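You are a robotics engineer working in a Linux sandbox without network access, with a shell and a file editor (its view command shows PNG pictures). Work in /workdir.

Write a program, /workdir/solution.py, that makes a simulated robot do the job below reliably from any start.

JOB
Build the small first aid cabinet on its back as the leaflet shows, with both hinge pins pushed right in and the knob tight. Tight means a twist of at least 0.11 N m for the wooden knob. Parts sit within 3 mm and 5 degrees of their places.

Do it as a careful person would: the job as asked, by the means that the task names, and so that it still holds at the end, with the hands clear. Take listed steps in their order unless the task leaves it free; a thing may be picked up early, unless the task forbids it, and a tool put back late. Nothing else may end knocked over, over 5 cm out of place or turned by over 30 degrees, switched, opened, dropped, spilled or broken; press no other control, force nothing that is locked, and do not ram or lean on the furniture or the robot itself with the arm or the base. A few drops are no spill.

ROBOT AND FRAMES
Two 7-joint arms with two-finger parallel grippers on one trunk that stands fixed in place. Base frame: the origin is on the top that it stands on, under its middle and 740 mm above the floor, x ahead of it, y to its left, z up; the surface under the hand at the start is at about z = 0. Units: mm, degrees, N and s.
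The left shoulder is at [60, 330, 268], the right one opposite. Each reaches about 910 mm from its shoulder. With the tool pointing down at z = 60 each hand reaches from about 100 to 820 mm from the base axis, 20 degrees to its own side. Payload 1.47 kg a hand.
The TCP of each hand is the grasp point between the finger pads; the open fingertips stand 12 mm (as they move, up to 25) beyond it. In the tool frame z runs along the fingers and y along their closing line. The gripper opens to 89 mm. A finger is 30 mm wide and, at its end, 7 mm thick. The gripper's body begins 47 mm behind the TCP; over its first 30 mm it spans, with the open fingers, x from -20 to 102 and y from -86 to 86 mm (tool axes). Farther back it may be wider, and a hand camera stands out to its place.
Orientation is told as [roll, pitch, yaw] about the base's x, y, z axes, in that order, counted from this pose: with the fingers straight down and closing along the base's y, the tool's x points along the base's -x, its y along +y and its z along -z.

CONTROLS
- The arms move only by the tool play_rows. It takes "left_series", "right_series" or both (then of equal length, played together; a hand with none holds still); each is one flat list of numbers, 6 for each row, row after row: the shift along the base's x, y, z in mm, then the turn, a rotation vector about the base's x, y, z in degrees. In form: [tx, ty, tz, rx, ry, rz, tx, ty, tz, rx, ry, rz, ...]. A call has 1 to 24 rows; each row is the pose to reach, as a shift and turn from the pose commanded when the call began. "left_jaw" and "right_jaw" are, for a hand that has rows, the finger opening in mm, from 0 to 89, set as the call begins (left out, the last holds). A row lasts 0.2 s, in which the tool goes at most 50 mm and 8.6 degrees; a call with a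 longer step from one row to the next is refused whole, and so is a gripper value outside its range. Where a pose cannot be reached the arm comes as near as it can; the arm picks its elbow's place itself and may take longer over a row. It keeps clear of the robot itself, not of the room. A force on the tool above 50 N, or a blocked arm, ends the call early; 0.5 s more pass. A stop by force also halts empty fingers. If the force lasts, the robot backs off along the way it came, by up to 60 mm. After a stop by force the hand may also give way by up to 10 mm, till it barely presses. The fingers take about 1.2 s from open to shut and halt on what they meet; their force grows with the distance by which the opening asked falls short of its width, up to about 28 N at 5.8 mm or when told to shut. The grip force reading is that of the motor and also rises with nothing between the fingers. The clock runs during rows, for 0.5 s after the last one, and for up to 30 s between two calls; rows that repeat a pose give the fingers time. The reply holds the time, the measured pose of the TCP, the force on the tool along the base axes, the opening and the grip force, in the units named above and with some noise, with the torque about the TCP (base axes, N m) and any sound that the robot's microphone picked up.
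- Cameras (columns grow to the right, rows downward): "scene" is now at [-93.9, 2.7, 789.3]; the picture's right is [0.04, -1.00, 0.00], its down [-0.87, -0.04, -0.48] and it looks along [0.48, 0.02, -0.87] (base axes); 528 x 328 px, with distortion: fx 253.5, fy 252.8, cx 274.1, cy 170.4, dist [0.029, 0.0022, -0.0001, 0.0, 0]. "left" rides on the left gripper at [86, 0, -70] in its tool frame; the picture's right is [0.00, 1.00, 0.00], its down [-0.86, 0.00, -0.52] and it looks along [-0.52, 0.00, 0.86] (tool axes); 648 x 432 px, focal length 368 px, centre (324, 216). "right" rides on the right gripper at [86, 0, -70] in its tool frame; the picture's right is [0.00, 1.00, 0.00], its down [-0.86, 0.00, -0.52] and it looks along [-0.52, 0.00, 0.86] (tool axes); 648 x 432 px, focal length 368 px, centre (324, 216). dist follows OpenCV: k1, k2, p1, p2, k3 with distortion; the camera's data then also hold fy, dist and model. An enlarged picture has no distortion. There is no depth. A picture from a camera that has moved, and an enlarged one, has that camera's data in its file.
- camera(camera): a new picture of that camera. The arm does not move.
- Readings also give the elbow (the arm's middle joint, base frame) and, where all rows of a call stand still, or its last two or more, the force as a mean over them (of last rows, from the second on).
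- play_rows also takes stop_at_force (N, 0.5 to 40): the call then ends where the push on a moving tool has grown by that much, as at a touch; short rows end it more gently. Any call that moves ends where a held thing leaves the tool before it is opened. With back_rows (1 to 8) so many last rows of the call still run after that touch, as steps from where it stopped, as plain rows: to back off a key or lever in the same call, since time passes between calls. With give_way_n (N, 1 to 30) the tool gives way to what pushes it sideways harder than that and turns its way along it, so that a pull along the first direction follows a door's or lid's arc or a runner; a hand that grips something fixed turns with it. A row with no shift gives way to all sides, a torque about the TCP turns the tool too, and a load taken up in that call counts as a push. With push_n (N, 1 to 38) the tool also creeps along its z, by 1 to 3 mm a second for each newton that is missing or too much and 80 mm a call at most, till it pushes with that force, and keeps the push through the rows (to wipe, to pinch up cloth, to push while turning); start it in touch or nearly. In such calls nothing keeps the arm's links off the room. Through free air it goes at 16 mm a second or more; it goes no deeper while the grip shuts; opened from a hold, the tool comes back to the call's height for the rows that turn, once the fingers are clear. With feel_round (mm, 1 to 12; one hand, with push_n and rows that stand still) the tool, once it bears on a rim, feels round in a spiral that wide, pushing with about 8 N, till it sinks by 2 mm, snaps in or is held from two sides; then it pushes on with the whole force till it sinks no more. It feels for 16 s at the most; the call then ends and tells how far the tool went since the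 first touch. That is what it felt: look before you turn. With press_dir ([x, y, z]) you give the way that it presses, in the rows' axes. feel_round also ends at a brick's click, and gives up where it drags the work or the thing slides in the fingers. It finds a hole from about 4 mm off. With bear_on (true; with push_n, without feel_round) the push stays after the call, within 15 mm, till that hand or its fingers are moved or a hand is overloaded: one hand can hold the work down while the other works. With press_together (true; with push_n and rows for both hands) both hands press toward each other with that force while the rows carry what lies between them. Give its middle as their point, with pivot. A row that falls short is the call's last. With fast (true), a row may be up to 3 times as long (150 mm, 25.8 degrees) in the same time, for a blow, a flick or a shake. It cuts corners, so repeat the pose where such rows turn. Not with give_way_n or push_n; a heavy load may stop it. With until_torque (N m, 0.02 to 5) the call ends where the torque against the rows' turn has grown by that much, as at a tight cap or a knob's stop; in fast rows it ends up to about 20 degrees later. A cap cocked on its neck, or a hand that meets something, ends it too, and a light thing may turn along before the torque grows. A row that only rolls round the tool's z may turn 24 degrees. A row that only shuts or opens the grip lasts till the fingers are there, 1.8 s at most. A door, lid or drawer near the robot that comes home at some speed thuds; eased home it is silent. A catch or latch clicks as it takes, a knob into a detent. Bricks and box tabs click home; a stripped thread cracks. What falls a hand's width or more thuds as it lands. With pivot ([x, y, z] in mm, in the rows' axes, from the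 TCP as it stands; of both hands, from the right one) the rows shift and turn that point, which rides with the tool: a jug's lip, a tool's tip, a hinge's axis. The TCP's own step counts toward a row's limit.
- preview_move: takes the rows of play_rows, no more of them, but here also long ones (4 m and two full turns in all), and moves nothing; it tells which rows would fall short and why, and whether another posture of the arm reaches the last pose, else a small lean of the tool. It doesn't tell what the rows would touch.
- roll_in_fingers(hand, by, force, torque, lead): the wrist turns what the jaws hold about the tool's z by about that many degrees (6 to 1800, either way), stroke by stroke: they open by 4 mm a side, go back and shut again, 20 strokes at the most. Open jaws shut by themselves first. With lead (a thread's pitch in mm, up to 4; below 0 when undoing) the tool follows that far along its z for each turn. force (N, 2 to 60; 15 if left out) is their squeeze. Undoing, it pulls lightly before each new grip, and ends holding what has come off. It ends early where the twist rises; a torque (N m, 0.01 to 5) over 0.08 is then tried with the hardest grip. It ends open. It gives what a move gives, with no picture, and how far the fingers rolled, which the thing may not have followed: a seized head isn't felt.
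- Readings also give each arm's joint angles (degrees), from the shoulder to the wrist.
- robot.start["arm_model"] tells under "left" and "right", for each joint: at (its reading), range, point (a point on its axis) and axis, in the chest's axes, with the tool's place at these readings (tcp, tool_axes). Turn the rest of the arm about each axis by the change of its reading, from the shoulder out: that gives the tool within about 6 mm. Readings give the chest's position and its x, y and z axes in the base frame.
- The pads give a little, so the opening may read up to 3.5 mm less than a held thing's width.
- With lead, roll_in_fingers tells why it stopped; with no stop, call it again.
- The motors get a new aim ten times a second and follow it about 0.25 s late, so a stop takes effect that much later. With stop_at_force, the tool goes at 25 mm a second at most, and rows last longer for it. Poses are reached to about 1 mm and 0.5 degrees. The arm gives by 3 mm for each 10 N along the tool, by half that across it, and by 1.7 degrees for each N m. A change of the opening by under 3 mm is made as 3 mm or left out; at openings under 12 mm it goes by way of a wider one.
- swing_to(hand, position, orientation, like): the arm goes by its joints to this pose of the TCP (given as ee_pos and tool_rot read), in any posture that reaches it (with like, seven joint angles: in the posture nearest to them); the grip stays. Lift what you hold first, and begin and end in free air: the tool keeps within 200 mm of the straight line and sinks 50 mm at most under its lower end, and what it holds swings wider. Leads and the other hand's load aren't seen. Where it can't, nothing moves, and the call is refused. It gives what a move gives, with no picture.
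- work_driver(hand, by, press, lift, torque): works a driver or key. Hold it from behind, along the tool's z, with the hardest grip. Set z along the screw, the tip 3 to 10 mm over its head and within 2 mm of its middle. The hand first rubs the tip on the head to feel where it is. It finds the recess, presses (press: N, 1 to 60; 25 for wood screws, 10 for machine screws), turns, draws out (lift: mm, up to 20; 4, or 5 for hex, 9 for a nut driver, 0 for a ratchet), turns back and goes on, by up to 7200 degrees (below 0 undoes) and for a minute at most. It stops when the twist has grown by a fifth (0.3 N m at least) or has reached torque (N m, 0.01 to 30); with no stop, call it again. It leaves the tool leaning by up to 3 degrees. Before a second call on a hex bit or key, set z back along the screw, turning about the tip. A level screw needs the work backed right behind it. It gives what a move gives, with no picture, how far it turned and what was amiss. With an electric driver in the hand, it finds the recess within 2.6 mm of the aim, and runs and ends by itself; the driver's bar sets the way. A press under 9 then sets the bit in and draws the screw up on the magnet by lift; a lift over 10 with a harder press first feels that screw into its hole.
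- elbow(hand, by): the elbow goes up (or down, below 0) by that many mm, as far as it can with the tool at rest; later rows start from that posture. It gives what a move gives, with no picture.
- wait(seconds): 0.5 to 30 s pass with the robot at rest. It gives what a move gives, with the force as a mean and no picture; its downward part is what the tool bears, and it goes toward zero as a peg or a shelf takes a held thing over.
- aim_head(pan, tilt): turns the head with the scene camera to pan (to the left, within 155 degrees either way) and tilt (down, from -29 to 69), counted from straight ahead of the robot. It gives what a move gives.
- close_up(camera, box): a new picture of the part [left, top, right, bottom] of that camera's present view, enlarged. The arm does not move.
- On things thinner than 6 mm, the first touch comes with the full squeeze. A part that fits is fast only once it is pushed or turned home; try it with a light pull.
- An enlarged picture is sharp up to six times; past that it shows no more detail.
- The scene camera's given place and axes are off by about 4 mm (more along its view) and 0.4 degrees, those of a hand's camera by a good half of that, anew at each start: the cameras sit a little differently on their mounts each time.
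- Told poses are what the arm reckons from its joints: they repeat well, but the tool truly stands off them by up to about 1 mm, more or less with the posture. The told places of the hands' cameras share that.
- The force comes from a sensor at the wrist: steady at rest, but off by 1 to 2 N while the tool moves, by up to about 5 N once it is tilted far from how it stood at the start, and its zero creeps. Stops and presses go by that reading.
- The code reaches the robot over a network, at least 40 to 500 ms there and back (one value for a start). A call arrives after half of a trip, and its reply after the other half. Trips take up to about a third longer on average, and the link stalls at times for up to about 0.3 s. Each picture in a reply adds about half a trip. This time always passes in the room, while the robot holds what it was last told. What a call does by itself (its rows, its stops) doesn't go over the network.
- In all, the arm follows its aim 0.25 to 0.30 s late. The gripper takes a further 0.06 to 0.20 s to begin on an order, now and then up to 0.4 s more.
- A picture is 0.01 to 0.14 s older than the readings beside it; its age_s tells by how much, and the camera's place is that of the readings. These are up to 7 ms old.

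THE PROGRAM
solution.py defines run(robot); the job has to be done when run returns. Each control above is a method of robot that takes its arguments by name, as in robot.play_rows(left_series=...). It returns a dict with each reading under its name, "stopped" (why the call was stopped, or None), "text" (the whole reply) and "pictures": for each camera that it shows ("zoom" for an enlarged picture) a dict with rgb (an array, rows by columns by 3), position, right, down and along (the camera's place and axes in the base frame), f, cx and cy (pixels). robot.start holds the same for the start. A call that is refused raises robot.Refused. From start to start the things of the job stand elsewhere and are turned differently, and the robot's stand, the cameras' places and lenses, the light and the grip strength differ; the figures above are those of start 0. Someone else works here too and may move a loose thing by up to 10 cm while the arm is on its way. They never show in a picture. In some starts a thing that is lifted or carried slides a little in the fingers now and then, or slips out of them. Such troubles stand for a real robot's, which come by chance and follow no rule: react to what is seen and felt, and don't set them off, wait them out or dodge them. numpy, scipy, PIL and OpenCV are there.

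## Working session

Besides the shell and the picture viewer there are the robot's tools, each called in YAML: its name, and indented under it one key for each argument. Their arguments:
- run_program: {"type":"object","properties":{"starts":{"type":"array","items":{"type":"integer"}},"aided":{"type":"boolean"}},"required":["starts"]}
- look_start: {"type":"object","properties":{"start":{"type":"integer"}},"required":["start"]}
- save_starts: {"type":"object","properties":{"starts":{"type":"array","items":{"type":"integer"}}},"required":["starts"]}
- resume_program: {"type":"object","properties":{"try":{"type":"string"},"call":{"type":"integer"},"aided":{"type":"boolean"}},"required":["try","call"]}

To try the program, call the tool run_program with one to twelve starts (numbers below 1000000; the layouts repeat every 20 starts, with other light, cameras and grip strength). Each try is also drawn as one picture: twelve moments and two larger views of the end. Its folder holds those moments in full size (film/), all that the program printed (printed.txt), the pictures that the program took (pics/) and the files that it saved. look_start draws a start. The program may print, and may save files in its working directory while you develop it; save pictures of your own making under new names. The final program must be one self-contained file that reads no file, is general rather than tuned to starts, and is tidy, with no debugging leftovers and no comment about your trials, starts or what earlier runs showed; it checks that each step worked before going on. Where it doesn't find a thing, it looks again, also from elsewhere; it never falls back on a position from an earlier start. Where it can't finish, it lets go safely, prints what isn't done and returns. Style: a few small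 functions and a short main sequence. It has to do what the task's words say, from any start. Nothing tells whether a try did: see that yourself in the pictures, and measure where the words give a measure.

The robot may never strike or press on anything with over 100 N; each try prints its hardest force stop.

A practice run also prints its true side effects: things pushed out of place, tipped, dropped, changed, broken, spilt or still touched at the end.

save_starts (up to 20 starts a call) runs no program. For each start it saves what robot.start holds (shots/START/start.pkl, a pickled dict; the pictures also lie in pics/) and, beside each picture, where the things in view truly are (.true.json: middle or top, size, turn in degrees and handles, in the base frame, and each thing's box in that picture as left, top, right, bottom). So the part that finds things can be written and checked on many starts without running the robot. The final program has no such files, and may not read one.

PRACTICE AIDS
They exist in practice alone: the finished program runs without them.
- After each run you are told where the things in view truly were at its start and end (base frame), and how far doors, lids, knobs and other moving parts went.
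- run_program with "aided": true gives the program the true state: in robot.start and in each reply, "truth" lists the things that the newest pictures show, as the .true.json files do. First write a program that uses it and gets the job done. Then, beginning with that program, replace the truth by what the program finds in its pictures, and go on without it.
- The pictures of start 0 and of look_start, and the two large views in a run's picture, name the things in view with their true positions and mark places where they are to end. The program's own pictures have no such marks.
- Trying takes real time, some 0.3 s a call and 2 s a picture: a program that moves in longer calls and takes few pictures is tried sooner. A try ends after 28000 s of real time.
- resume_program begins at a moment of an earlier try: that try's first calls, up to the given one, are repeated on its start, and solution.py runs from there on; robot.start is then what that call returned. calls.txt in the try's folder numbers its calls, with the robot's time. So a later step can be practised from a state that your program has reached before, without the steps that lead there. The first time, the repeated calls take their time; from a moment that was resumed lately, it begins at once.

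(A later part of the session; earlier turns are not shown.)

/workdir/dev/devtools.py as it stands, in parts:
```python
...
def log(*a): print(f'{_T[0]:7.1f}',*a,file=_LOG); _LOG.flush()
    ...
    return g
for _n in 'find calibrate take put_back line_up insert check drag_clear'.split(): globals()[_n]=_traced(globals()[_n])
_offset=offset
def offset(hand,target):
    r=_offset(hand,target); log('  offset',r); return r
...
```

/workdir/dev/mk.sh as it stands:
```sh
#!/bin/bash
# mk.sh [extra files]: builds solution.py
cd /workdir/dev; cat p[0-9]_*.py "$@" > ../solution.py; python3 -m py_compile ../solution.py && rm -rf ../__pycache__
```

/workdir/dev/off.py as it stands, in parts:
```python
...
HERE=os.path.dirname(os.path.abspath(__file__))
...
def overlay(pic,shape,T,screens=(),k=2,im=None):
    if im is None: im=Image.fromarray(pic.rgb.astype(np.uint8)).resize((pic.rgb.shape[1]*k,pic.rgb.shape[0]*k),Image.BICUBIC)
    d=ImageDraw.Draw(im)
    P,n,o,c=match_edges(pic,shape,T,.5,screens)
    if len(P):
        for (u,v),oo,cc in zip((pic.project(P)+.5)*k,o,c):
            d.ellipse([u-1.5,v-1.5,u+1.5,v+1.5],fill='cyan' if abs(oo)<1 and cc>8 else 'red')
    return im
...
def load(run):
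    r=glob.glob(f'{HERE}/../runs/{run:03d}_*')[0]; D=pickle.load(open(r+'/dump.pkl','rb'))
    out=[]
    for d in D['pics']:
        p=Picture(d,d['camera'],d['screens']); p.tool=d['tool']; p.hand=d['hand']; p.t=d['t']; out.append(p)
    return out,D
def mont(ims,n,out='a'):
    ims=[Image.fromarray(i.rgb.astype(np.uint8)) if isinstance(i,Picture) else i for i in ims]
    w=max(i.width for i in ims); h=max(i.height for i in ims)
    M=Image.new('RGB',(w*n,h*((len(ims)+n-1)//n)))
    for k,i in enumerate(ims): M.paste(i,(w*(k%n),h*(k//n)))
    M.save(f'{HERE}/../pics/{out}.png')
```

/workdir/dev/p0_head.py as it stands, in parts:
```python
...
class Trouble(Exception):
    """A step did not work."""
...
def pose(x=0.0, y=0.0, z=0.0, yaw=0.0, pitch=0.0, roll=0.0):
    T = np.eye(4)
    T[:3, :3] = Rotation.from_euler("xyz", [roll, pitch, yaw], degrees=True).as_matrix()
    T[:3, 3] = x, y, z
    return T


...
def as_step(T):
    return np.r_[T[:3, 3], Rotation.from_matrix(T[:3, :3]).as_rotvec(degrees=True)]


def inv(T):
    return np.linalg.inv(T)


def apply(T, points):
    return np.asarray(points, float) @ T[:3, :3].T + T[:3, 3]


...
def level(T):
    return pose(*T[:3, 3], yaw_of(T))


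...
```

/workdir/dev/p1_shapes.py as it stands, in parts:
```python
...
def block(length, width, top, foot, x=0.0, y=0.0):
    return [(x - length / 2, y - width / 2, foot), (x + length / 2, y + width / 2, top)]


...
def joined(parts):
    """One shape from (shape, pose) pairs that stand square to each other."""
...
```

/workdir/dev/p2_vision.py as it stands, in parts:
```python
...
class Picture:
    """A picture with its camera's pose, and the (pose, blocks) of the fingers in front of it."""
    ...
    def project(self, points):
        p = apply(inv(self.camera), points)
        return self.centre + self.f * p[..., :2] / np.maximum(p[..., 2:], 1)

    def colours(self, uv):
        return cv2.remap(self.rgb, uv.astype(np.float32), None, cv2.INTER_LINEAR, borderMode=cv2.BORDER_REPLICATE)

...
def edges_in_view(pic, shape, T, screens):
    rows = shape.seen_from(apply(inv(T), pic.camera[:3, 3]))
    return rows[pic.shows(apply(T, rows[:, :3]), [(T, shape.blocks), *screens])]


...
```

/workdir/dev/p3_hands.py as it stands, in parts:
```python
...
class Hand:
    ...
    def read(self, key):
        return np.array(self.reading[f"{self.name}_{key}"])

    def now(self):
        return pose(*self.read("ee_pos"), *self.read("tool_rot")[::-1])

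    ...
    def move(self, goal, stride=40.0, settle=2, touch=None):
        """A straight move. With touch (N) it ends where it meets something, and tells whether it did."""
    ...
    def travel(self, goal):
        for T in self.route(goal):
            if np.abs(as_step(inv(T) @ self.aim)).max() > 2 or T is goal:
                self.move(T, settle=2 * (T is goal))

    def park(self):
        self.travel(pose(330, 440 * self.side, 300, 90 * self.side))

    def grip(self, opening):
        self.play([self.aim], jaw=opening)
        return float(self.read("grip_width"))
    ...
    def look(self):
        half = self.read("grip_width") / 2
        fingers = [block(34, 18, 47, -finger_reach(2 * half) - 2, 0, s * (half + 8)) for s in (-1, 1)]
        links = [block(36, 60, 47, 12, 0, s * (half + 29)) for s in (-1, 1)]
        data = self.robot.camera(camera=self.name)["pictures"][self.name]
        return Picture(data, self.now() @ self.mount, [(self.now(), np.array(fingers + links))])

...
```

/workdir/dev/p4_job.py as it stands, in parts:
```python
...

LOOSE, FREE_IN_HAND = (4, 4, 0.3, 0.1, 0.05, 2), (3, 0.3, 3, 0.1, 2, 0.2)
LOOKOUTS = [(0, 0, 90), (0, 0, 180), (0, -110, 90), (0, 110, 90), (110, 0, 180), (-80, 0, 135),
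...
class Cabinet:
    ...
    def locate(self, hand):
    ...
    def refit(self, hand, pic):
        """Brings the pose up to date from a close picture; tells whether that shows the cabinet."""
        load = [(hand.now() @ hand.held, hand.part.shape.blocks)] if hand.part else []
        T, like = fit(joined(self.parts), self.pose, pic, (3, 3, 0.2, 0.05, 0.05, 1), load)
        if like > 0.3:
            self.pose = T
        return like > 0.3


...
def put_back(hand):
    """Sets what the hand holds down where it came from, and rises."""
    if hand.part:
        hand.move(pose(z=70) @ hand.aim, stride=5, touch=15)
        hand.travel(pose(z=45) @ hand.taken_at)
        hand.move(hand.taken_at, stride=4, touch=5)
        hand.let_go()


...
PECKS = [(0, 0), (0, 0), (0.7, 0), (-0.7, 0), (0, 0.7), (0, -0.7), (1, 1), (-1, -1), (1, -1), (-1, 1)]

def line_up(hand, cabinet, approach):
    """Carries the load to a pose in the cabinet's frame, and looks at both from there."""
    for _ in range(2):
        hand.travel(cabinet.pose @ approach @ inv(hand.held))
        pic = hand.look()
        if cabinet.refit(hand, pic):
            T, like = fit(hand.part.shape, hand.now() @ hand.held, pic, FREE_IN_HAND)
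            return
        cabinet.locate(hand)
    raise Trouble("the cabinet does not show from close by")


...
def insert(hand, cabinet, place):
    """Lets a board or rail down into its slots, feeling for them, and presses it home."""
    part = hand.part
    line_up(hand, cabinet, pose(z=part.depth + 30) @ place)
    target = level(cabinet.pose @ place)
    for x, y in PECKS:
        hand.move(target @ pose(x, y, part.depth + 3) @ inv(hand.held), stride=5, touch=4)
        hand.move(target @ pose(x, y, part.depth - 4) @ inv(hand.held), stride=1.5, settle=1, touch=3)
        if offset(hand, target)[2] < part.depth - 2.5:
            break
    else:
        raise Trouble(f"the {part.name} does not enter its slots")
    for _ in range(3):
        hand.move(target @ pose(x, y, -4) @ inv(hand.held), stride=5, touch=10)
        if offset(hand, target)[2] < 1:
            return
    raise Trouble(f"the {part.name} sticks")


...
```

```bash
cd /workdir; grep -n "FIT\|>>\|offset\|TROUBLE\|no reach" runs/018_start0/log.txt | head -50 | cut -c1-220; ls runs/018_start0/pics | wc -l; ls runs/018_start0/pics | head -12
```

```text
3:    4.5 >> calibrate right
23:   34.5 >> calibrate left
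42:   60.7 >> find left hinge side
52:   68.0 >> take left hinge side
57:   76.7   FIT take HINGE_SIDE pic 15 moved [ 0.36 -0.56 -0.55 -0.    0.02 -0.16] like 0.98 -> [ 364.53  271.42   78.35   -0.      0.02 -169.29]
61:   81.9   FIT take HINGE_SIDE pic 16 moved [ 0.21 -0.1  -0.09  0.   -0.01  0.  ] like 0.94 -> [ 364.3   271.57   78.26   -0.1     0.01 -169.19]
63:   83.5 >> insert left
64:   83.5 >> line_up left
69:   89.1   FIT refit joined pic 17 moved [ 0.42 -0.36  0.01  0.   -0.   -0.03] like 0.92 -> [387.37  38.1   10.7    0.02  -0.   -91.45]
70:   89.1   FIT line_up HINGE_SIDE pic 17 moved [ 1.4  -0.09 -1.75 -0.   -1.08  0.16] like 0.68 -> [303.96  39.6  115.91  -0.1   -1.27 -91.44]
73:   93.3   offset [-0.39  0.    6.69]
75:   94.8   offset [ 0.01 -0.09  0.59]
76:   94.8 >> check left hinge side
80:   97.7   FIT refit joined pic 18 moved [-0.14 -0.27  0.14  0.03 -0.01 -0.05] like 0.90 -> [387.11  38.25  10.84   0.05  -0.01 -91.5 ]
81:   97.7   FIT check HINGE_SIDE pic 18 moved [ 0.36  0.04 -0.63  0.   -0.27 -0.09] like 0.81 -> [304.11  40.08  76.15   0.05  -0.28 -91.59]
83:   99.1 >> find left plain side
93:  109.8 >> take left plain side
98:  118.3   FIT take PLAIN_SIDE pic 20 moved [ 0.38 -0.03 -0.68 -0.    0.03 -0.1 ] like 0.98 -> [ 372.43  227.75   78.21   -0.      0.03 -169.32]
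102:  123.6   FIT take PLAIN_SIDE pic 21 moved [ 0.16 -0.11 -0.13 -0.   -0.01 -0.02] like 0.97 -> [ 372.15  228.36   78.08   -0.2     0.02 -169.32]
104:  125.2 >> insert left
105:  125.2 >> line_up left
110:  131.3   FIT refit joined pic 22 moved [-0.    0.82 -0.02 -0.   -0.    0.03] like 0.00 -> [387.93  38.23  10.82   0.04  -0.02 -91.48]
129:  159.3   FIT refit joined pic 27 moved [ 0.   -0.13  0.   -0.    0.    0.07] like 0.00 -> [388.05  38.52  10.85  -0.     0.   -91.3 ]
145:  183.3 TROUBLE the cabinet does not show from close by
146:  183.3 >> put_back left
153:  199.4 >> put_back right
155:  200.6 >> find left plain side
166:  206.5 >> take left plain side
171:  213.3   FIT take PLAIN_SIDE pic 33 moved [ 0.49  0.57 -0.67 -0.    0.03 -0.09] like 0.98 -> [ 369.77  227.86   78.22   -0.      0.03 -168.65]
175:  218.3   FIT take PLAIN_SIDE pic 34 moved [-0.18 -0.13 -0.13 -0.   -0.01 -0.03] like 0.97 -> [ 369.85  228.43   78.09   -0.2     0.02 -168.73]
177:  219.9 >> insert left
178:  219.9 >> line_up left
183:  226.0   FIT refit joined pic 35 moved [-0.   -0.45  0.   -0.   -0.   -0.02] like 0.00 -> [388.16  38.18  10.88  -0.    -0.   -91.35]
202:  253.4   FIT refit joined pic 40 moved [ 0.    0.42 -0.01 -0.   -0.    0.08] like 0.00 -> [388.23  38.22  10.9   -0.    -0.   -91.33]
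218:  275.8 TROUBLE the cabinet does not show from close by
219:  275.8 >> put_back left
226:  293.1 >> put_back right
228:  294.3 >> find left plain side
240:  302.2 >> take left plain side
245:  310.9   FIT take PLAIN_SIDE pic 46 moved [-0.17 -0.56 -0.66 -0.    0.03 -0.13] like 0.98 -> [ 369.27  228.71   78.26   -0.      0.03 -168.93]
249:  316.1   FIT take PLAIN_SIDE pic 47 moved [ 0.11 -0.13 -0.12 -0.   -0.01 -0.04] like 0.97 -> [ 369.13  228.85   78.14   -0.1     0.02 -168.94]
251:  317.7 >> insert left
252:  317.7 >> line_up left
257:  323.9   FIT refit joined pic 48 moved [ 0.    0.34 -0.01 -0.   -0.   -0.  ] like 0.00 -> [388.41  38.64  10.89  -0.    -0.   -91.37]
277:  351.5   FIT refit joined pic 53 moved [-0.   -0.41  0.    0.    0.    0.06] like 0.00 -> [387.8   38.86  10.86   0.     0.   -91.28]
293:  374.2 TROUBLE the cabinet does not show from close by
294:  374.2 >> put_back left
301:  391.7 >> put_back right
303:  393.0 >> find left plain side
312:  401.0 >> take left plain side
174
000_left.json
000_left.png
000_right.json
000_right.png
000_scene.json
000_scene.png
007_right.json
007_right.png
010_right.json
010_right.png
012_right.json
012_right.png
```

```bash
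cd /workdir/dev; cat > rv.py <<'E'
from off import *
def loadr(run,start=None):
    r=glob.glob(f'{HERE}/../runs/{run:03d}_start{"*" if start is None else start}')[0]; D=pickle.load(open(r+'/dump.pkl','rb'))
    files=sorted((f for f in glob.glob(r+'/pics/*.png') if not os.path.basename(f).startswith('000_')),key=lambda f:int(os.path.basename(f).split('_')[0]))
    files=files[len(files)-len(D['pics']):]
    class L:
        def __getitem__(s,i):
            d=dict(D['pics'][i]); d['rgb']=np.array(Image.open(files[i]).convert('RGB'))
            p=Picture(d,d['camera'],d['screens']); p.__dict__.update({k:d[k] for k in ('tool','hand','t','truth','held','part')}); p.n=i; return p
        def __len__(s): return len(files)
    return L(),D
def shape_of(D,f):
    return joined([(globals()[s],p) for s,p in D['parts'][:f['built']]]) if f['shape']=='joined' else globals()[f['shape']]
def show(run,start,ns,cols=3,k=1.5,out='a'):
    P,D=loadr(run,start); ims=[]
    for n in ns:
        p=P[n]; im=Image.fromarray(p.rgb.astype(np.uint8)).resize((int(648*k),int(432*k)),Image.BICUBIC)
        for f in D['fits']:
            if f['n']==n: im=overlay(p,shape_of(D,f),f['T'],f['screens'],k=k,im=im)
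        ImageDraw.Draw(im).text((5,5),str(n),fill='yellow'); ims.append(im)
    mont(ims,cols,out)
if __name__=='__main__':
    ns=[int(x) for x in sys.argv[3].split(',')]
    show(int(sys.argv[1]),sys.argv[2],ns,2 if len(ns)<5 else 3,1.4 if len(ns)<5 else 1)
E
python3 rv.py 18 0 16,17,18,22; sed -n 1,84p ../runs/018_start0/log.txt | cut -c1-230 | sed -n 56,82p
```

```text
   76.7 PIC 15 left [ 364.6  271.2  141.    -0.1    0.2 -169.1]
   76.7   FIT take HINGE_SIDE pic 15 moved [ 0.36 -0.56 -0.55 -0.    0.02 -0.16] like 0.98 -> [ 364.53  271.42   78.35   -0.      0.02 -169.29]
   80.5 l n=15  {'stop_at_force': 6} goal [ 364.53  271.42   80.35    0.      0.   -169.29] err [ 0.1  -0.2   0.35 -0.1   0.2   0.19] F [-0.2  0.   0.2] M [ 0.01 -0.03  0.  ] w 26.4 q7 39.3 
   81.9 l n=1 jaw=0  goal [ 364.5   271.4    80.3    -0.01   -0.04 -169.34] err [-0.02 -0.1   0.4  -0.09  0.24  0.14] F [ 0.2 -0.1  0.1] M [-0.01  0.   -0.01] w 11.9 q7 39.3 
   81.9 PIC 16 left [ 364.5  271.5   80.7   -0.1    0.2 -169.2]
   81.9   FIT take HINGE_SIDE pic 16 moved [ 0.21 -0.1  -0.09  0.   -0.01  0.  ] like 0.94 -> [ 364.3   271.57   78.26   -0.1     0.01 -169.19]
   83.5 l n=4   goal [ 364.5   271.4   115.3    -0.01   -0.04 -169.34] err [ 0.57 -0.21  0.1  -0.09  0.24  0.24] F [ 0.  -0.1 -1.3] M [ 0.02  0.01 -0.01] w 11.9 q7 41.4 
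   83.5 >> insert left
   83.5 >> line_up left
   84.6 l n=2   goal [ 364.5   271.4   190.     -0.01   -0.04 -169.34] err [ 0.49  0.42 -0.1  -0.19  0.24  0.24] F [ 0.2  0.2 -1.4] M [-0.03  0.04 -0.01] w 11.9 q7 42.2 
   87.6 l n=12   goal [304.74  40.76 190.     0.02   0.19 -91.42] err [ 0.17 -0.24 -0.3  -0.12 -0.19  0.02] F [-0.1  0.2 -1.3] M [-0.02  0.   -0.01] w 11.9 q7 138.8 
   89.1 l n=4   goal [304.74  40.76 120.11   0.02   0.19 -91.42] err [-0.42 -0.65 -0.01 -0.12 -0.19 -0.18] F [-0.2 -0.2 -1.2] M [ 0.04 -0.03  0.  ] w 11.9 q7 138.3 
   89.1 PIC 17 left [304.1  41.2 120.1  -0.1   0.  -91.6]
   89.1   FIT refit joined pic 17 moved [ 0.42 -0.36  0.01  0.   -0.   -0.03] like 0.92 -> [387.37  38.1   10.7    0.02  -0.   -91.45]
   89.1   FIT line_up HINGE_SIDE pic 17 moved [ 1.4  -0.09 -1.75 -0.   -1.08  0.16] like 0.68 -> [303.96  39.6  115.91  -0.1   -1.27 -91.44]
   91.5 l n=8  {'stop_at_force': 4} goal [304.38  40.4   93.11   0.     0.19 -91.45] err [-0.49 -0.4  -0.41 -0.1  -0.19 -0.15] F [-0.1 -0.1 -1.1] M [ 0.02 -0.02  0.  ] w 11.9 q7 138.2 
   93.3 l n=6  {'stop_at_force': 3} goal [304.38  40.4   86.11   0.     0.19 -91.45] err [-0.4   0.01 -0.31 -0.1  -0.19 -0.15] F [-0.1 -0.2 -1.3] M [ 0.03 -0.01  0.02] w 11.9 q7 138.2 
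   93.3   offset [-0.39  0.    6.69]
   94.8 l n=5  {'stop_at_force': 10} goal [304.38  40.4   75.11   0.     0.19 -91.45] err [-0.01 -0.08  4.59 -0.1  -0.19 -0.15] F [-0.1  0.5  1.3] M [0.35 0.01 0.05] w 11.9 q7 138.1 stopped in row 4 (left hand): the force on the t
   94.8   offset [ 0.01 -0.09  0.59]
   94.8 >> check left hinge side
   95.9 l n=1 jaw=20  goal [304.41  40.4   79.7    0.01   0.22 -91.44] err [ 0.   -0.01 -0.1  -0.11 -0.22 -0.16] F [-0.2  0.   0. ] M [-0.01 -0.03  0.  ] w 20.5 q7 138.1 
   97.7 l n=6   goal [304.41  40.4  139.7    0.01   0.22 -91.44] err [-0.5  -0.12 -0.   -0.11 -0.22 -0.16] F [-0.1 -0.2  0. ] M [0.05 0.   0.  ] w 20.5 q7 138.2 
   97.7 PIC 18 left [304.3  40.9 139.7  -0.1   0.  -91.6]
   97.7   FIT refit joined pic 18 moved [-0.14 -0.27  0.14  0.03 -0.01 -0.05] like 0.90 -> [387.11  38.25  10.84   0.05  -0.01 -91.5 ]
   97.7   FIT check HINGE_SIDE pic 18 moved [ 0.36  0.04 -0.63  0.   -0.27 -0.09] like 0.81 -> [304.11  40.08  76.15   0.05  -0.28 -91.59]
   99.1 r n=3   goal [ 330. -440.  300.    0.    0.  -90.] err [ 0.1 -0.1 -0.3  0.1  0.1  0.1] F [-0.2  0.2 -0.2] M [-0.03 -0.03  0.  ] w 88.8 q7 -64.0 
```

View /workdir/pics/a.png

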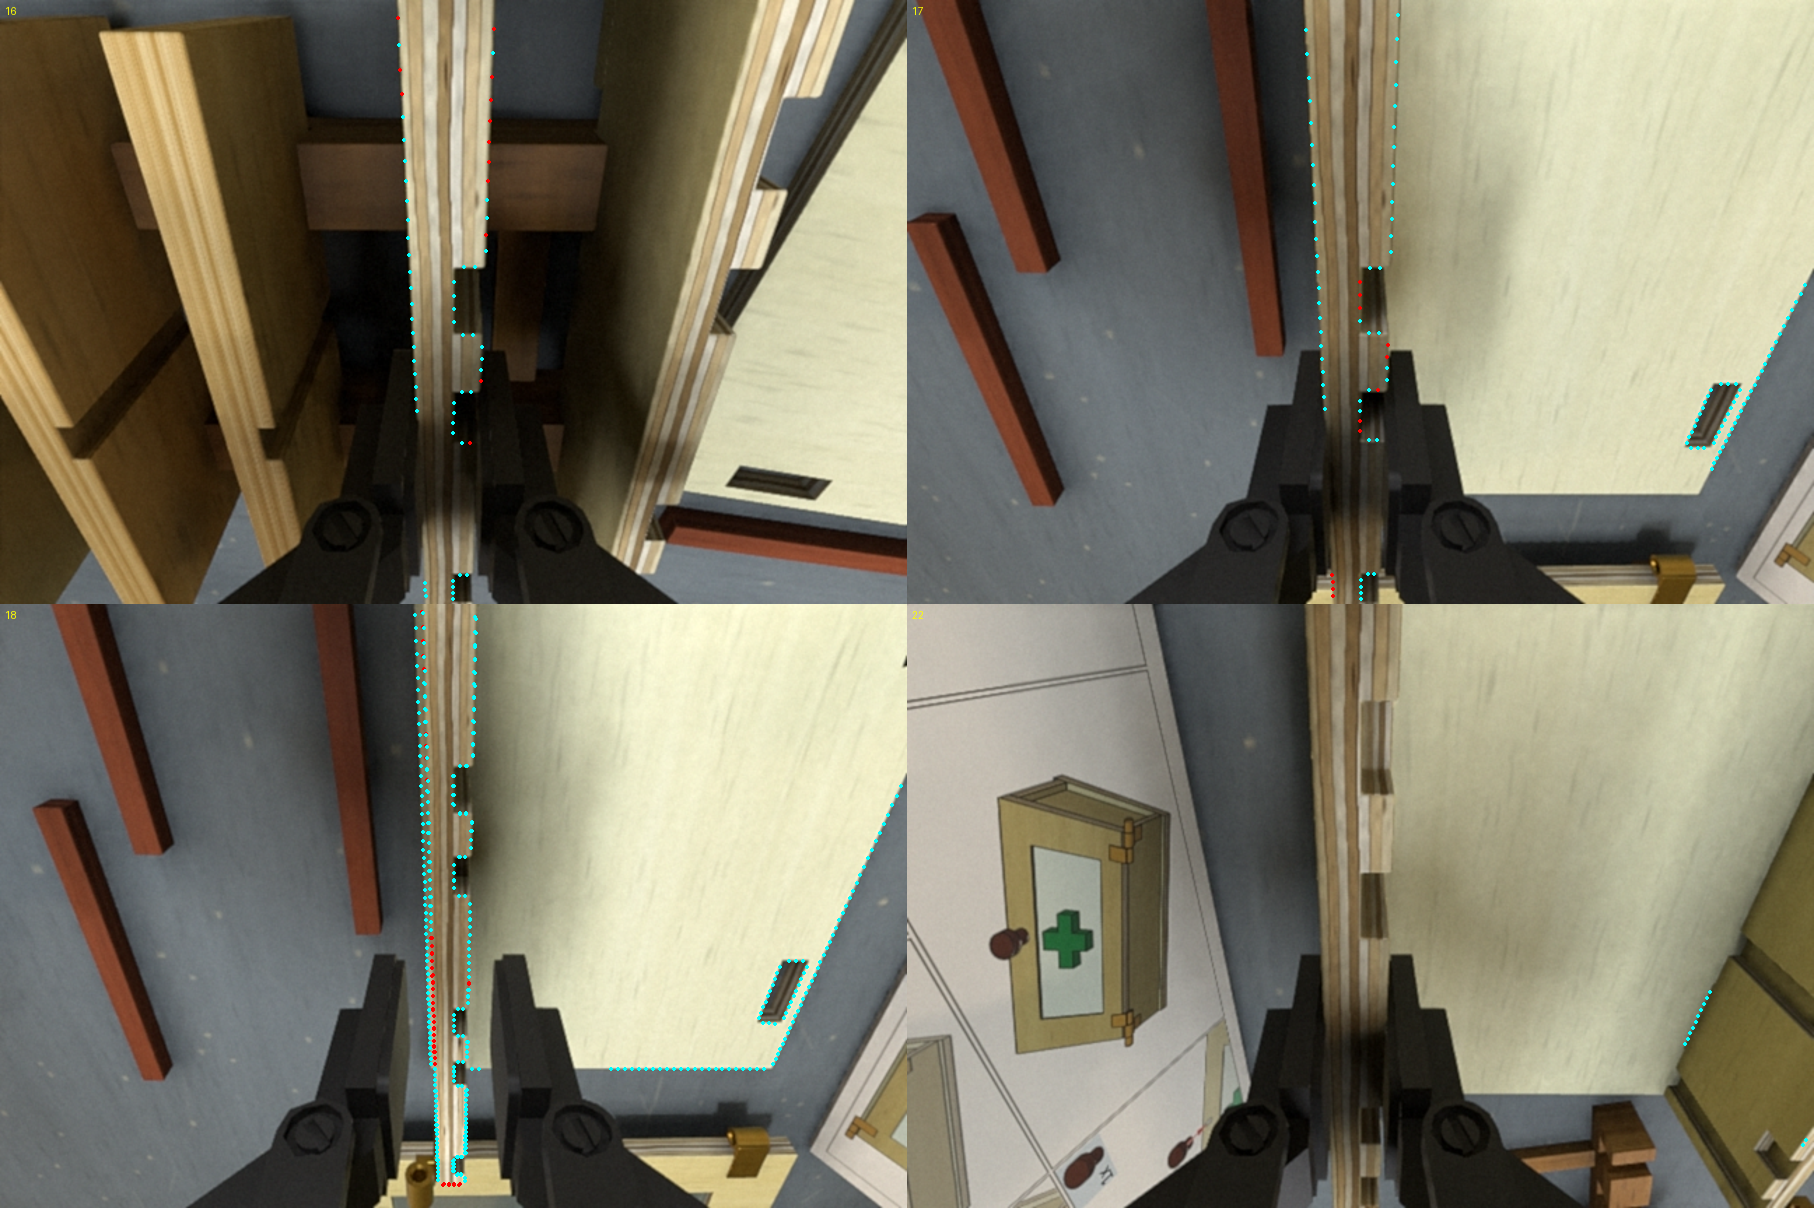

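```bash
cd /workdir/dev; python3 - <<'E'
s=open('p3_hands.py').read()
s=s.replace("links = [block(36, 60, 47, 12, 0, s * (half + 29)) for s in (-1, 1)]","links = [block(36, 28, 47, 8, 0, s * (half + 13)) for s in (-1, 1)]")
s=s.replace('''    def park(self):
        self.travel(pose(330, 440 * self.side, 300, 90 * self.side))
''','''    def park(self):
        aside = pose(330, 440 * self.side, 300, 90 * self.side)
        if np.abs(as_step(inv(aside) @ self.aim)).max() > 3:
            self.travel(aside)
''')
open('p3_hands.py','w').write(s)
s=open('p4_job.py').read()
a=s.index('def line_up('); b=s.index('def offset(')
s=s[:a]+'''def has_slid(hand, pic):
    """Whether the load's crosswise edges have left the places where they showed when it was gripped."""
    T = hand.now() @ hand.held
    rows = edges_in_view(pic, hand.part.shape, T, [])
    rows = rows[abs(rows[:, 6]) > 0.9]
    across = rows[:, :3] + np.multiply.outer((-0.6, 0.6), rows[:, 6:9])
    inside, outside = pic.colours(pic.project(apply(T, across)))
    return np.median(np.linalg.norm(inside - outside, axis=1))


def line_up(hand, cabinet, approach, back=0):
    """Carries the load near a pose in the cabinet's frame, and looks at both from there."""
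    for _ in range(2):
        hand.travel(cabinet.pose @ approach @ inv(hand.held) @ pose(-back))
        pic = hand.look()
        has_slid(hand, pic)
        if cabinet.refit(hand, pic):
            return
        cabinet.locate(hand)
    raise Trouble("the cabinet does not show from close by")


'''+s[b:]
s=s.replace('''    line_up(hand, cabinet, pose(z=part.depth + 30) @ place)
    target = level(cabinet.pose @ place)
    for x, y in PECKS:
        hand.move(target @ pose(x, y, part.depth + 3)''','''    beside = len(cabinet.parts) < 3  # a side would hide its own mortises
    line_up(hand, cabinet, place @ pose(0, 30 * beside, part.depth + 30), back=70 * beside)
    target = level(cabinet.pose @ place)
    hand.move(target @ pose(z=part.depth + 20) @ inv(hand.held), stride=20, settle=0)
    for x, y in PECKS:
        hand.move(target @ pose(x, y, part.depth + 3)''')
s=s.replace("LOOSE, FREE_IN_HAND = (4, 4, 0.3, 0.1, 0.05, 2), (3, 0.3, 3, 0.1, 2, 0.2)","LOOSE = 4, 4, 0.3, 0.1, 0.05, 2")
s=s.replace("if like > 0.3:","if like > 0.03:").replace("return like > 0.3","return like > 0.03")
s=s.replace("if hand.part:\n        hand.move(pose(z=70)","if hand.part:\n        hand.move(pose(z=70)")
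open('p4_job.py','w').write(s)
s=open('devtools.py').read()
s=s.replace("_offset=offset\n","_hs=has_slid\ndef has_slid(h,p):\n    r=_hs(h,p); log('  SLID',h.part.name,p.n,r); return r\n_offset=offset\n")
s=s.replace("'find calibrate take put_back line_up insert check drag_clear'","'find calibrate take insert check drag_clear'")
open('devtools.py','w').write(s)
E
./mk.sh devtools.py
```

```text
(no output)
```

run_program:
  starts: [0,9]
  aided: true

```text
start 0: the program ran to its end; ended at 322 s after 217 calls; force stops 0; side effects: none; picture: runs/019_start0/film.png
truly, at the start (base frame, mm): cabinet back panel middle [387.0, 39.0, 6.0], turned -91.0 degrees; hinge side middle [363.0, 278.0, 47.0], turned -169.0 degrees; plain side middle [372.0, 228.0, 41.0], turned -169.0 degrees; end board middle [331.0, 444.0, 46.0], turned -79.0 degrees; grooved shelf middle [348.0, 358.0, 42.0], turned -79.0 degrees; end board middle [339.0, 401.0, 46.0], turned -79.0 degrees; grooved shelf middle [356.0, 314.0, 42.0], turned -79.0 degrees; divider middle [341.0, -396.0, 30.0], turned 6.0 degrees; guard rail middle [178.0, 117.0, 6.0], turned -2.0 degrees; guard rail middle [135.0, -24.0, 6.0], turned -3.0 degrees; guard rail middle [265.0, 73.0, 6.0], turned -1.0 degrees; glazed cabinet door middle [360.0, -238.0, 30.0], turned 180.0 degrees; hinge pin middle [202.0, -409.0, 13.0], turned -84.0 degrees; hinge pin middle [247.0, -405.0, 13.0], turned -84.0 degrees; wooden knob middle [587.0, -291.0, 15.0], turned -122.0 degrees; board stand middle [352.0, 336.0, 15.0], turned -79.0 degrees
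truly, at the end (base frame, mm): cabinet back panel middle [387.0, 39.0, 6.0], turned -92.0 degrees; hinge side middle [375.0, 281.0, 52.0], turned -170.0 degrees; plain side middle [360.0, 225.0, 41.0], turned -170.0 degrees; end board middle [331.0, 444.0, 46.0], turned -80.0 degrees; grooved shelf middle [346.0, 358.0, 42.0], turned -80.0 degrees; end board middle [339.0, 401.0, 46.0], turned -80.0 degrees; grooved shelf middle [354.0, 314.0, 42.0], turned -80.0 degrees; divider middle [341.0, -396.0, 30.0], turned 6.0 degrees; guard rail middle [178.0, 117.0, 6.0], turned -2.0 degrees; guard rail middle [135.0, -24.0, 6.0], turned -3.0 degrees; guard rail middle [265.0, 73.0, 6.0], turned -1.0 degrees; glazed cabinet door middle [360.0, -238.0, 30.0], turned 180.0 degrees; hinge pin middle [202.0, -409.0, 13.0], turned -84.0 degrees; hinge pin middle [247.0, -405.0, 13.0], turned -84.0 degrees; wooden knob middle [587.0, -291.0, 15.0], turned -122.0 degrees; board stand middle [350.0, 336.0, 15.0], turned -80.0 degrees
112 TROUBLE the hinge side does not enter its slots
177 TROUBLE the hinge side does not enter its slots
240 TROUBLE the hinge side is not where it was seen
286 TROUBLE the hinge side is not where it was seen
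322 TROUBLE the hinge side is not where it was seen
322 TROUBLE the hinge side is not where it was seen
Stopped: the hinge side is not where it was seen. Not done: hinge side, plain side, end board, end board, shelf, shelf, divider, rail, rail, rail, door, hinge pin, hinge pin, knob.
end 321.5 43 pics

start 9: the program ran to its end; ended at 365 s after 251 calls; force stops 0; side effects: none; picture: runs/019_start9/film.png
truly, at the start (base frame, mm): cabinet back panel middle [367.0, 45.0, 6.0], turned -88.0 degrees; hinge side middle [339.0, 307.0, 47.0], turned 168.0 degrees; plain side middle [328.0, 257.0, 41.0], turned 168.0 degrees; end board middle [373.0, 472.0, 46.0], turned -102.0 degrees; grooved shelf middle [355.0, 386.0, 42.0], turned -102.0 degrees; end board middle [364.0, 429.0, 46.0], turned -102.0 degrees; grooved shelf middle [346.0, 343.0, 42.0], turned -102.0 degrees; divider middle [367.0, -418.0, 30.0], turned -13.0 degrees; guard rail middle [141.0, 31.0, 6.0], turned 10.0 degrees; guard rail middle [193.0, -109.0, 6.0], turned 2.0 degrees; guard rail middle [239.0, 28.0, 6.0], turned 4.0 degrees; glazed cabinet door middle [360.0, -238.0, 30.0], turned 180.0 degrees; wooden knob middle [496.0, -375.0, 15.0], turned -109.0 degrees; board stand middle [351.0, 365.0, 15.0], turned -102.0 degrees; leaflet middle [633.0, 37.0, 133.0], turned -90.0 degrees; short glazing bead middle [415.0, 560.0, 9.0], turned -90.0 degrees
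truly, at the end (base frame, mm): cabinet back panel middle [367.0, 45.0, 6.0], turned -88.0 degrees; hinge side middle [277.0, 42.0, 46.0], turned -88.0 degrees; plain side middle [450.0, 48.0, 40.0], turned 92.0 degrees; end board middle [373.0, 472.0, 46.0], turned -102.0 degrees; grooved shelf middle [355.0, 386.0, 42.0], turned -102.0 degrees; end board middle [364.0, 429.0, 46.0], turned -102.0 degrees; grooved shelf middle [346.0, 343.0, 42.0], turned -102.0 degrees; divider middle [367.0, -418.0, 30.0], turned -13.0 degrees; guard rail middle [141.0, 31.0, 6.0], turned 10.0 degrees; guard rail middle [193.0, -109.0, 6.0], turned 2.0 degrees; guard rail middle [239.0, 28.0, 6.0], turned 4.0 degrees; glazed cabinet door middle [360.0, -238.0, 30.0], turned 180.0 degrees; hinge pin middle [231.0, -387.0, 13.0], turned -103.0 degrees; hinge pin middle [274.0, -397.0, 13.0], turned -103.0 degrees; wooden knob middle [496.0, -375.0, 15.0], turned -109.0 degrees; pin block middle [313.0, -406.0, 8.0], turned -103.0 degrees
135 TROUBLE the left hand cannot reach its goal
193 TROUBLE no plain side is to be seen
249 TROUBLE no plain side is to be seen
308 TROUBLE no plain side is to be seen
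365 TROUBLE no plain side is to be seen
365 TROUBLE no plain side is to be seen
Stopped: no plain side is to be seen. Not done: plain side, end board, end board, shelf, shelf, divider, rail, rail, rail, door, hinge pin, hinge pin, knob.
end 364.7 63 pics
```

```bash
cd /workdir/dev; cat > lg <<'E'
#!/bin/bash
# lg run start t0 t1 [pattern]
awk -v a=$3 -v b=$4 '$1>=a && $1<=b' /workdir/runs/$(printf %03d $1)_start$2/log.txt | sed 's/  */ /g; s/\[ /[/g; s/ \]/]/g; s/stopped in row \([0-9]*\) ([a-z]* hand): the force on the tool changed/STOP\1/; s/{.stop_at_force.: \([0-9.]*\)}/touch=\1/' | grep -E "${5:-.}" | cut -c1-${W:-210}
E
chmod +x lg; ./lg 19 0 74 130; echo; ./lg 19 9 120 137; python3 rv.py 19 0 16,17,18,19
```

```text
 75.2 l n=1 jaw=26 goal [364.9 271. 140.9 -0.04 -0. -169.24] err [0.53 0.1 0.2 -0.16 -0.09 -0.16] F [-0.1 0.2 -0.1] M [-0.03 0. 0.01] w 26.4 q7 41.2 
 75.2 PIC 15 left [364.4 270.8 141.1 -0.2 -0.1 -169.4]
 75.2 FIT take HINGE_SIDE pic 15 moved [0.64 -0.28 -0.49 -0. 0.02 -0.17] like 0.98 -> [364.22 271.16 78.41 -0. 0.02 -169.4]
 79.0 l n=15 touch=6 goal [364.22 271.16 80.41 0. 0. -169.4] err [0.26 -0.4 0.19 -0.2 -0.1 -0.] F [-0.2 0.1 0.2] M [-0.01 -0.02 0.] w 26.4 q7 39.8 
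 80.4 l n=1 jaw=0 goal [364.2 271.2 80.4 -0.04 -0. -169.44] err [0.26 -0.25 0.2 -0.06 -0.1 0.04] F [0.2 -0.5 0.1] M [-0.02 0. 0.] w 11.9 q7 39.8 
 80.4 PIC 16 left [363.9 271.4 80.6 -0.1 -0.1 -169.4]
 80.4 FIT take HINGE_SIDE pic 16 moved [0.07 -0.25 -0.09 0. -0.02 0.04] like 0.89 -> [364.06 271.69 78.32 -0.1 0.01 -169.36]
 82.0 l n=4 goal [364.2 271.2 115.4 -0.04 -0. -169.44] err [-0.27 -0.36 0.1 -0.16 0. 0.04] F [0.1 0. -1.4] M [0.01 0.02 -0.01] w 11.9 q7 40.9 
 82.0 >> insert left
 83.1 l n=2 goal [364.2 271.2 190. -0.04 -0. -169.44] err [0.88 -0.17 0.4 -0.16 0. 0.04] F [0.1 0. -1.1] M [0. 0.02 0.] w 11.9 q7 42.1 
 86.1 l n=12 goal [336.3 109.54 190. 0. -0.11 -91.45] err [0.65 -0.19 0.2 -0.1 0.21 -0.25] F [0. 0.1 -1.1] M [-0.01 0. 0.01] w 11.9 q7 129.7 
 87.5 l n=4 goal [336.3 109.54 119.88 0. -0.11 -91.45] err [1.34 0.33 2.21 0.2 0.31 0.15] F [-0.5 -3.6 2.7] M [0.34 -0.01 0.04] w 11.9 q7 129.8 
 87.5 PIC 17 left [336.6 108.2 122.1 0.2 0.2 -91.3]
 87.5 SLID hinge side 17 11.401075
 87.5 FIT refit joined pic 17 moved [0.21 -0.05 0.21 0.02 0. -0.04] like 0.96 -> [387.47 38.23 10.95 0.02 0. -91.49]
 89.2 l n=4 goal [304.46 40.18 110.19 0. -0.11 -91.49] err [0.07 0.44 0.81 0.4 -0.79 0.39] F [0.4 2.7 5.] M [-0.35 -0.09 0.06] w 11.9 q7 138.3 
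 90.5 l n=6 touch=4 goal [304.46 40.18 93.19 0. -0.11 -91.49] err [-0.38 -0.78 9.71 -0.1 0.31 -0.01] F [0.3 -0.3 -1.2] M [0.06 -0.04 0.02] w 11.9 q7 138.6 STOP4 by as much as was asked; the commanded pose now l
 91.8 l n=13 touch=3 goal [304.46 40.18 86.19 0. -0.11 -91.49] err [-0.1 0.23 15.61 -0.1 0.71 -0.11] F [-0.2 -0.2 0.] M [-0.06 0.04 -0.03] w 11.9 q7 138.7 STOP4 by as much as was asked; the commanded pose now l
 91.8 offset [-0.16 0.23 22.61]
 92.9 l n=4 touch=4 goal [304.46 40.18 93.19 0. -0.11 -91.49] err [0.28 0.44 8.31 -0.1 0.51 -0.21] F [-0.1 -0.2 -1.3] M [0.03 -0.01 0.] w 11.9 q7 138.4 STOP2 by as much as was asked; the commanded pose now lies
 94.2 l n=12 touch=3 goal [304.46 40.18 86.19 0. -0.11 -91.49] err [-0.2 0.33 14.81 -0.1 0.21 -0.31] F [-0.3 -0.1 -1.3] M [-0.01 -0.03 -0.01] w 11.9 q7 138.0 STOP4 by as much as was asked; the commanded pose no
 94.2 offset [-0.24 0.33 21.81]
 95.3 l n=4 touch=4 goal [304.45 39.48 93.19 0. -0.11 -91.49] err [-0.41 0.24 7.61 -0.1 0.31 -0.31] F [0.1 -0.3 -1.4] M [0.04 0.02 0.01] w 11.9 q7 138.1 STOP3 by as much as was asked; the commanded pose now lie
 96.4 l n=11 touch=3 goal [304.45 39.48 86.19 0. -0.11 -91.49] err [-0.1 0.25 14.21 -0.1 0.11 -0.31] F [-0.1 -0.5 -0.3] M [-0.05 0. 0.] w 11.9 q7 137.9 STOP3 by as much as was asked; the commanded pose now lies
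 96.4 offset [0.57 0.25 21.21]
 97.5 l n=4 touch=4 goal [304.48 40.88 93.19 0. -0.11 -91.49] err [0.87 0.84 6.8 -0.2 -0.19 -0.41] F [-0.1 -0.4 -1.5] M [0.06 -0.01 0.] w 11.9 q7 137.4 STOP2 by as much as was asked; the commanded pose now lies
 98.6 l n=11 touch=3 goal [304.48 40.88 86.19 0. -0.11 -91.49] err [1.08 0.94 13.8 -0.1 -0.19 -0.41] F [-0.2 0.1 -1.3] M [0. -0.02 0.] w 11.9 q7 137.4 STOP3 by as much as was asked; the commanded pose now lies 
 98.6 offset [0.36 0.94 20.81]
 99.6 l n=4 touch=4 goal [305.16 40.16 93.19 0. -0.11 -91.49] err [0.97 0.16 6.4 -0.2 -0.39 -0.51] F [-0.5 -0.1 -0.3] M [-0.03 0.02 -0.02] w 11.9 q7 136.9 STOP2 by as much as was asked; the commanded pose now l
 100.8 l n=10 touch=3 goal [305.16 40.16 86.19 0. -0.11 -91.49] err [0.58 0.25 13.51 -0.3 -0.39 -0.51] F [-0.2 -0.2 -0.2] M [-0.08 0. 0.] w 11.9 q7 136.9 STOP3 by as much as was asked; the commanded pose now li
 100.8 offset [0.57 0.94 20.51]
 101.9 l n=4 touch=4 goal [303.76 40.2 93.19 0. -0.11 -91.49] err [0.97 1.26 6.2 -0.3 -0.59 -0.41] F [-0.4 -0.2 -0.2] M [-0.05 0.05 -0.02] w 11.9 q7 137.0 STOP3 by as much as was asked; the commanded pose now l
 103.0 l n=10 touch=3 goal [303.76 40.2 86.19 0. -0.11 -91.49] err [1.19 1.37 13.3 -0.2 -0.39 -0.31] F [-0.6 0.3 0.6] M [-0.02 0.04 -0.03] w 11.9 q7 137.2 STOP3 by as much as was asked; the commanded pose now l
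 103.0 offset [1.18 0.66 20.31]
 104.1 l n=4 touch=4 goal [305.44 39.15 93.19 0. -0.11 -91.49] err [0.47 -0.13 5.71 -0.2 -0.59 -0.31] F [-0.3 -0.3 0.3] M [-0.06 0.04 -0.03] w 11.9 q7 137.0 STOP2 by as much as was asked; the commanded pose now
 105.3 l n=10 touch=3 goal [305.44 39.15 86.19 0. -0.11 -91.49] err [0.08 -0.04 12.71 -0.2 -0.69 -0.41] F [-0.5 -0.6 0.4] M [-0.12 0.01 -0.03] w 11.9 q7 136.8 STOP3 by as much as was asked; the commanded pose n
 105.3 offset [1.08 0.96 19.7]
 106.4 l n=4 touch=4 goal [303.49 41.2 93.19 0. -0.11 -91.49] err [1.47 1.55 5.3 -0.1 -0.99 -0.31] F [0. 0.1 0.5] M [-0.01 0.04 -0.01] w 11.9 q7 136.6 STOP3 by as much as was asked; the commanded pose now lies 
 107.7 l n=10 touch=3 goal [303.49 41.2 86.19 0. -0.11 -91.49] err [1.78 1.66 12.4 -0.1 -0.89 -0.41] F [0.1 -0.5 -1.1] M [0.08 0.01 0.01] w 11.9 q7 136.7 STOP3 by as much as was asked; the commanded pose now li
 107.7 offset [0.8 0.65 19.4]
 108.8 l n=4 touch=4 goal [303.44 39.2 93.19 0. -0.11 -91.49] err [0.37 1.67 5.41 -0.2 -0.79 -0.51] F [0.1 -0.5 -1.1] M [0. 0.04 0.] w 11.9 q7 136.6 STOP3 by as much as was asked; the commanded pose now lies on
 110.0 l n=10 touch=3 goal [303.44 39.2 86.19 0. -0.11 -91.49] err [0.58 1.78 12.41 -0.1 -0.79 -0.51] F [-0.4 0.3 0.7] M [-0.04 0.03 -0.02] w 11.9 q7 136.7 STOP3 by as much as was asked; the commanded pose now 
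 110.0 offset [1.59 0.77 19.4]
 111.1 l n=4 touch=4 goal [305.49 41.15 93.19 0. -0.11 -91.49] err [2.17 -0.43 5.6 -0.1 -0.39 -0.51] F [0.1 0.3 -0.3] M [-0.04 0.02 0.] w 11.9 q7 137.1 STOP3 by as much as was asked; the commanded pose now lies
 112.3 l n=10 touch=3 goal [305.49 41.15 86.19 0. -0.11 -91.49] err [3.18 -0.21 12. -0.1 -0.69 -0.51] F [0. 0.3 0.1] M [-0.06 0.01 0.01] w 11.9 q7 136.9 STOP3 by as much as was asked; the commanded pose now lie
 112.3 offset [2.18 0.79 19.]
 112.3 TROUBLE the hinge side does not enter its slots
 116.3 l n=17 touch=15 goal [305.37 37.99 168.2 0. -0.4 -91.6] err [-0.9 -0.29 0.01 -0.1 -0.3 -0.4] F [0. 0. -1.3] M [0.03 0.01 0.] w 11.9 q7 136.9 
 117.2 l n=1 goal [305.37 37.99 190. 0. -0.4 -91.6] err [-0.81 -0.09 -0.19 -0.1 -0.3 -0.4] F [0. 0. -1.3] M [-0.01 0.01 0.] w 11.9 q7 136.9 
 120.2 l n=12 goal [363.9 271.4 190. -0.1 -0.1 -169.4] err [0.25 -1.37 -0.2 -0.2 -0.6 -0.3] F [0.5 0. -1.2] M [-0.01 0.07 0.] w 11.9 q7 38.1 
 121.7 l n=4 goal [363.9 271.4 125.6 -0.1 -0.1 -169.4] err [0.37 -0.17 -0. -0.3 -0.3 -0.3] F [-0.2 0.1 -1.3] M [0. -0.02 0.01] w 11.9 q7 37.3 
 124.4 l n=14 touch=5 goal [363.9 271.4 80.6 -0.1 -0.1 -169.4] err [0.57 -0.33 12.6 -0.2 -0.4 -0.3] F [-1. -0.4 0.6] M [0.01 0.09 0.02] w 11.9 q7 36.8 STOP11 by as much as was asked; the commanded pose now lies
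 125.4 l n=1 jaw=20 goal [364.02 271.31 93.19 -0.07 -0.1 -169.4] err [0.11 -0.11 0.41 -0.23 -0.4 -0.3] F [-0.2 -0.1 0.2] M [0.01 -0.04 0.] w 20.5 q7 36.7 
 127.3 l n=6 goal [364.02 271.31 153.19 -0.07 -0.1 -169.4] err [0.13 -0.52 0.01 -0.23 -0.3 -0.3] F [-0.1 0. 0.] M [0. 0. 0.] w 20.5 q7 37.7 
 127.3 >> find left hinge side
 129.1 l n=1 jaw=89 goal [364.02 271.31 153.19 -0.07 -0.1 -169.4] err [0.11 -0.62 -0.19 -0.23 -0.3 -0.3] F [0. -0.2 0.1] M [0.03 0. -0.01] w 88.8 q7 37.7 

 120.0 l n=4 goal [328.99 257.11 116. 0.01 0.01 168.21] err [-0.2 -0.03 0.3 0.09 -0.2 0.19] F [0. -0.2 -1.3] M [0.02 -0.02 -0.01] w 12.0 q7 13.5 
 120.0 >> insert left
 121.0 l n=2 goal [328.99 257.11 190. 0.01 0.01 168.21] err [0.24 0.27 -0.4 0.09 -0.2 0.19] F [0. -0.5 -1.6] M [0.05 -0.03 -0.01] w 12.0 q7 13.4 
 123.8 l n=11 goal [421.74 -22.87 190. -0.03 -0.16 91.75] err [-0.04 -0.16 0.1 -0.07 0.06 -0.15] F [0.2 0.1 -1.2] M [-0.02 0.01 0.] w 12.0 q7 -45.3 
 125.2 l n=4 goal [421.74 -22.87 121.17 -0.03 -0.16 91.75] err [-0.22 0.44 -0.27 -0.17 0.06 0.05] F [-0.3 0. -1.3] M [-0.01 -0.06 0.] w 12.0 q7 -47.0 
 125.2 PIC 22 left [421.3 -23.1 120.9 -0.2 -0.1 91.8]
 125.2 SLID plain side 22 97.25995
 125.2 FIT refit joined pic 22 moved [0.74 0.41 -0.09 0.01 0.01 0.1] like 0.98 -> [367.11 44.82 12.26 0.05 0. -88.14]
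 126.8 l n=4 goal [450.02 47.42 111.32 0. -0.17 91.86] err [0.48 -0.1 0.28 -0.1 -0.13 -0.06] F [-0.1 0.2 -1.1] M [-0.02 -0.03 0.02] w 12.0 q7 -55.1 
 128.6 l n=6 touch=4 goal [450.02 47.42 94.32 -0. -0.17 91.86] err [-0.13 -0.28 -0.32 -0.1 -0.23 -0.06] F [-0.1 0. -1.1] M [-0.01 -0.02 0.] w 12.0 q7 -55.5 
 130.4 l n=6 touch=3 goal [450.02 47.42 87.32 -0. -0.17 91.86] err [-0.22 0.02 -0.52 -0.1 -0.23 -0.06] F [0.1 -0.2 -1.1] M [-0.01 0. 0.] w 12.0 q7 -55.8 
 130.4 offset [-0.21 0.02 6.48]
 132.0 l n=5 touch=10 goal [450.02 47.42 76.32 -0. -0.17 91.86] err [-0.52 -0.27 3.79 -0. -0.13 -0.06] F [-2.8 1.6 6.3] M [0.08 0.12 0.09] w 12.0 q7 -56.2 
 132.0 offset [-0.53 -0.27 -0.22]
 132.0 >> check left plain side
 133.6 l n=1 jaw=20 goal [449.99 47.39 80.1 -0.04 -0.2 91.91] err [-0.5 -0.09 -0.1 -0.06 -0.1 -0.11] F [-0.1 0.1 0.] M [-0.03 -0.04 0.01] w 19.5 q7 -56.1 
 135.4 l n=6 goal [449.99 47.39 140.1 -0.04 -0.2 91.91] err [-0.3 0.11 -4. -0.06 -0.1 -0.11] F [-0.1 0. -0.1] M [0.01 -0.03 0.] w 19.5 q7 -54.1 
 135.4 TROUBLE the left hand cannot reach its goal
 135.4 >> find left plain side
```

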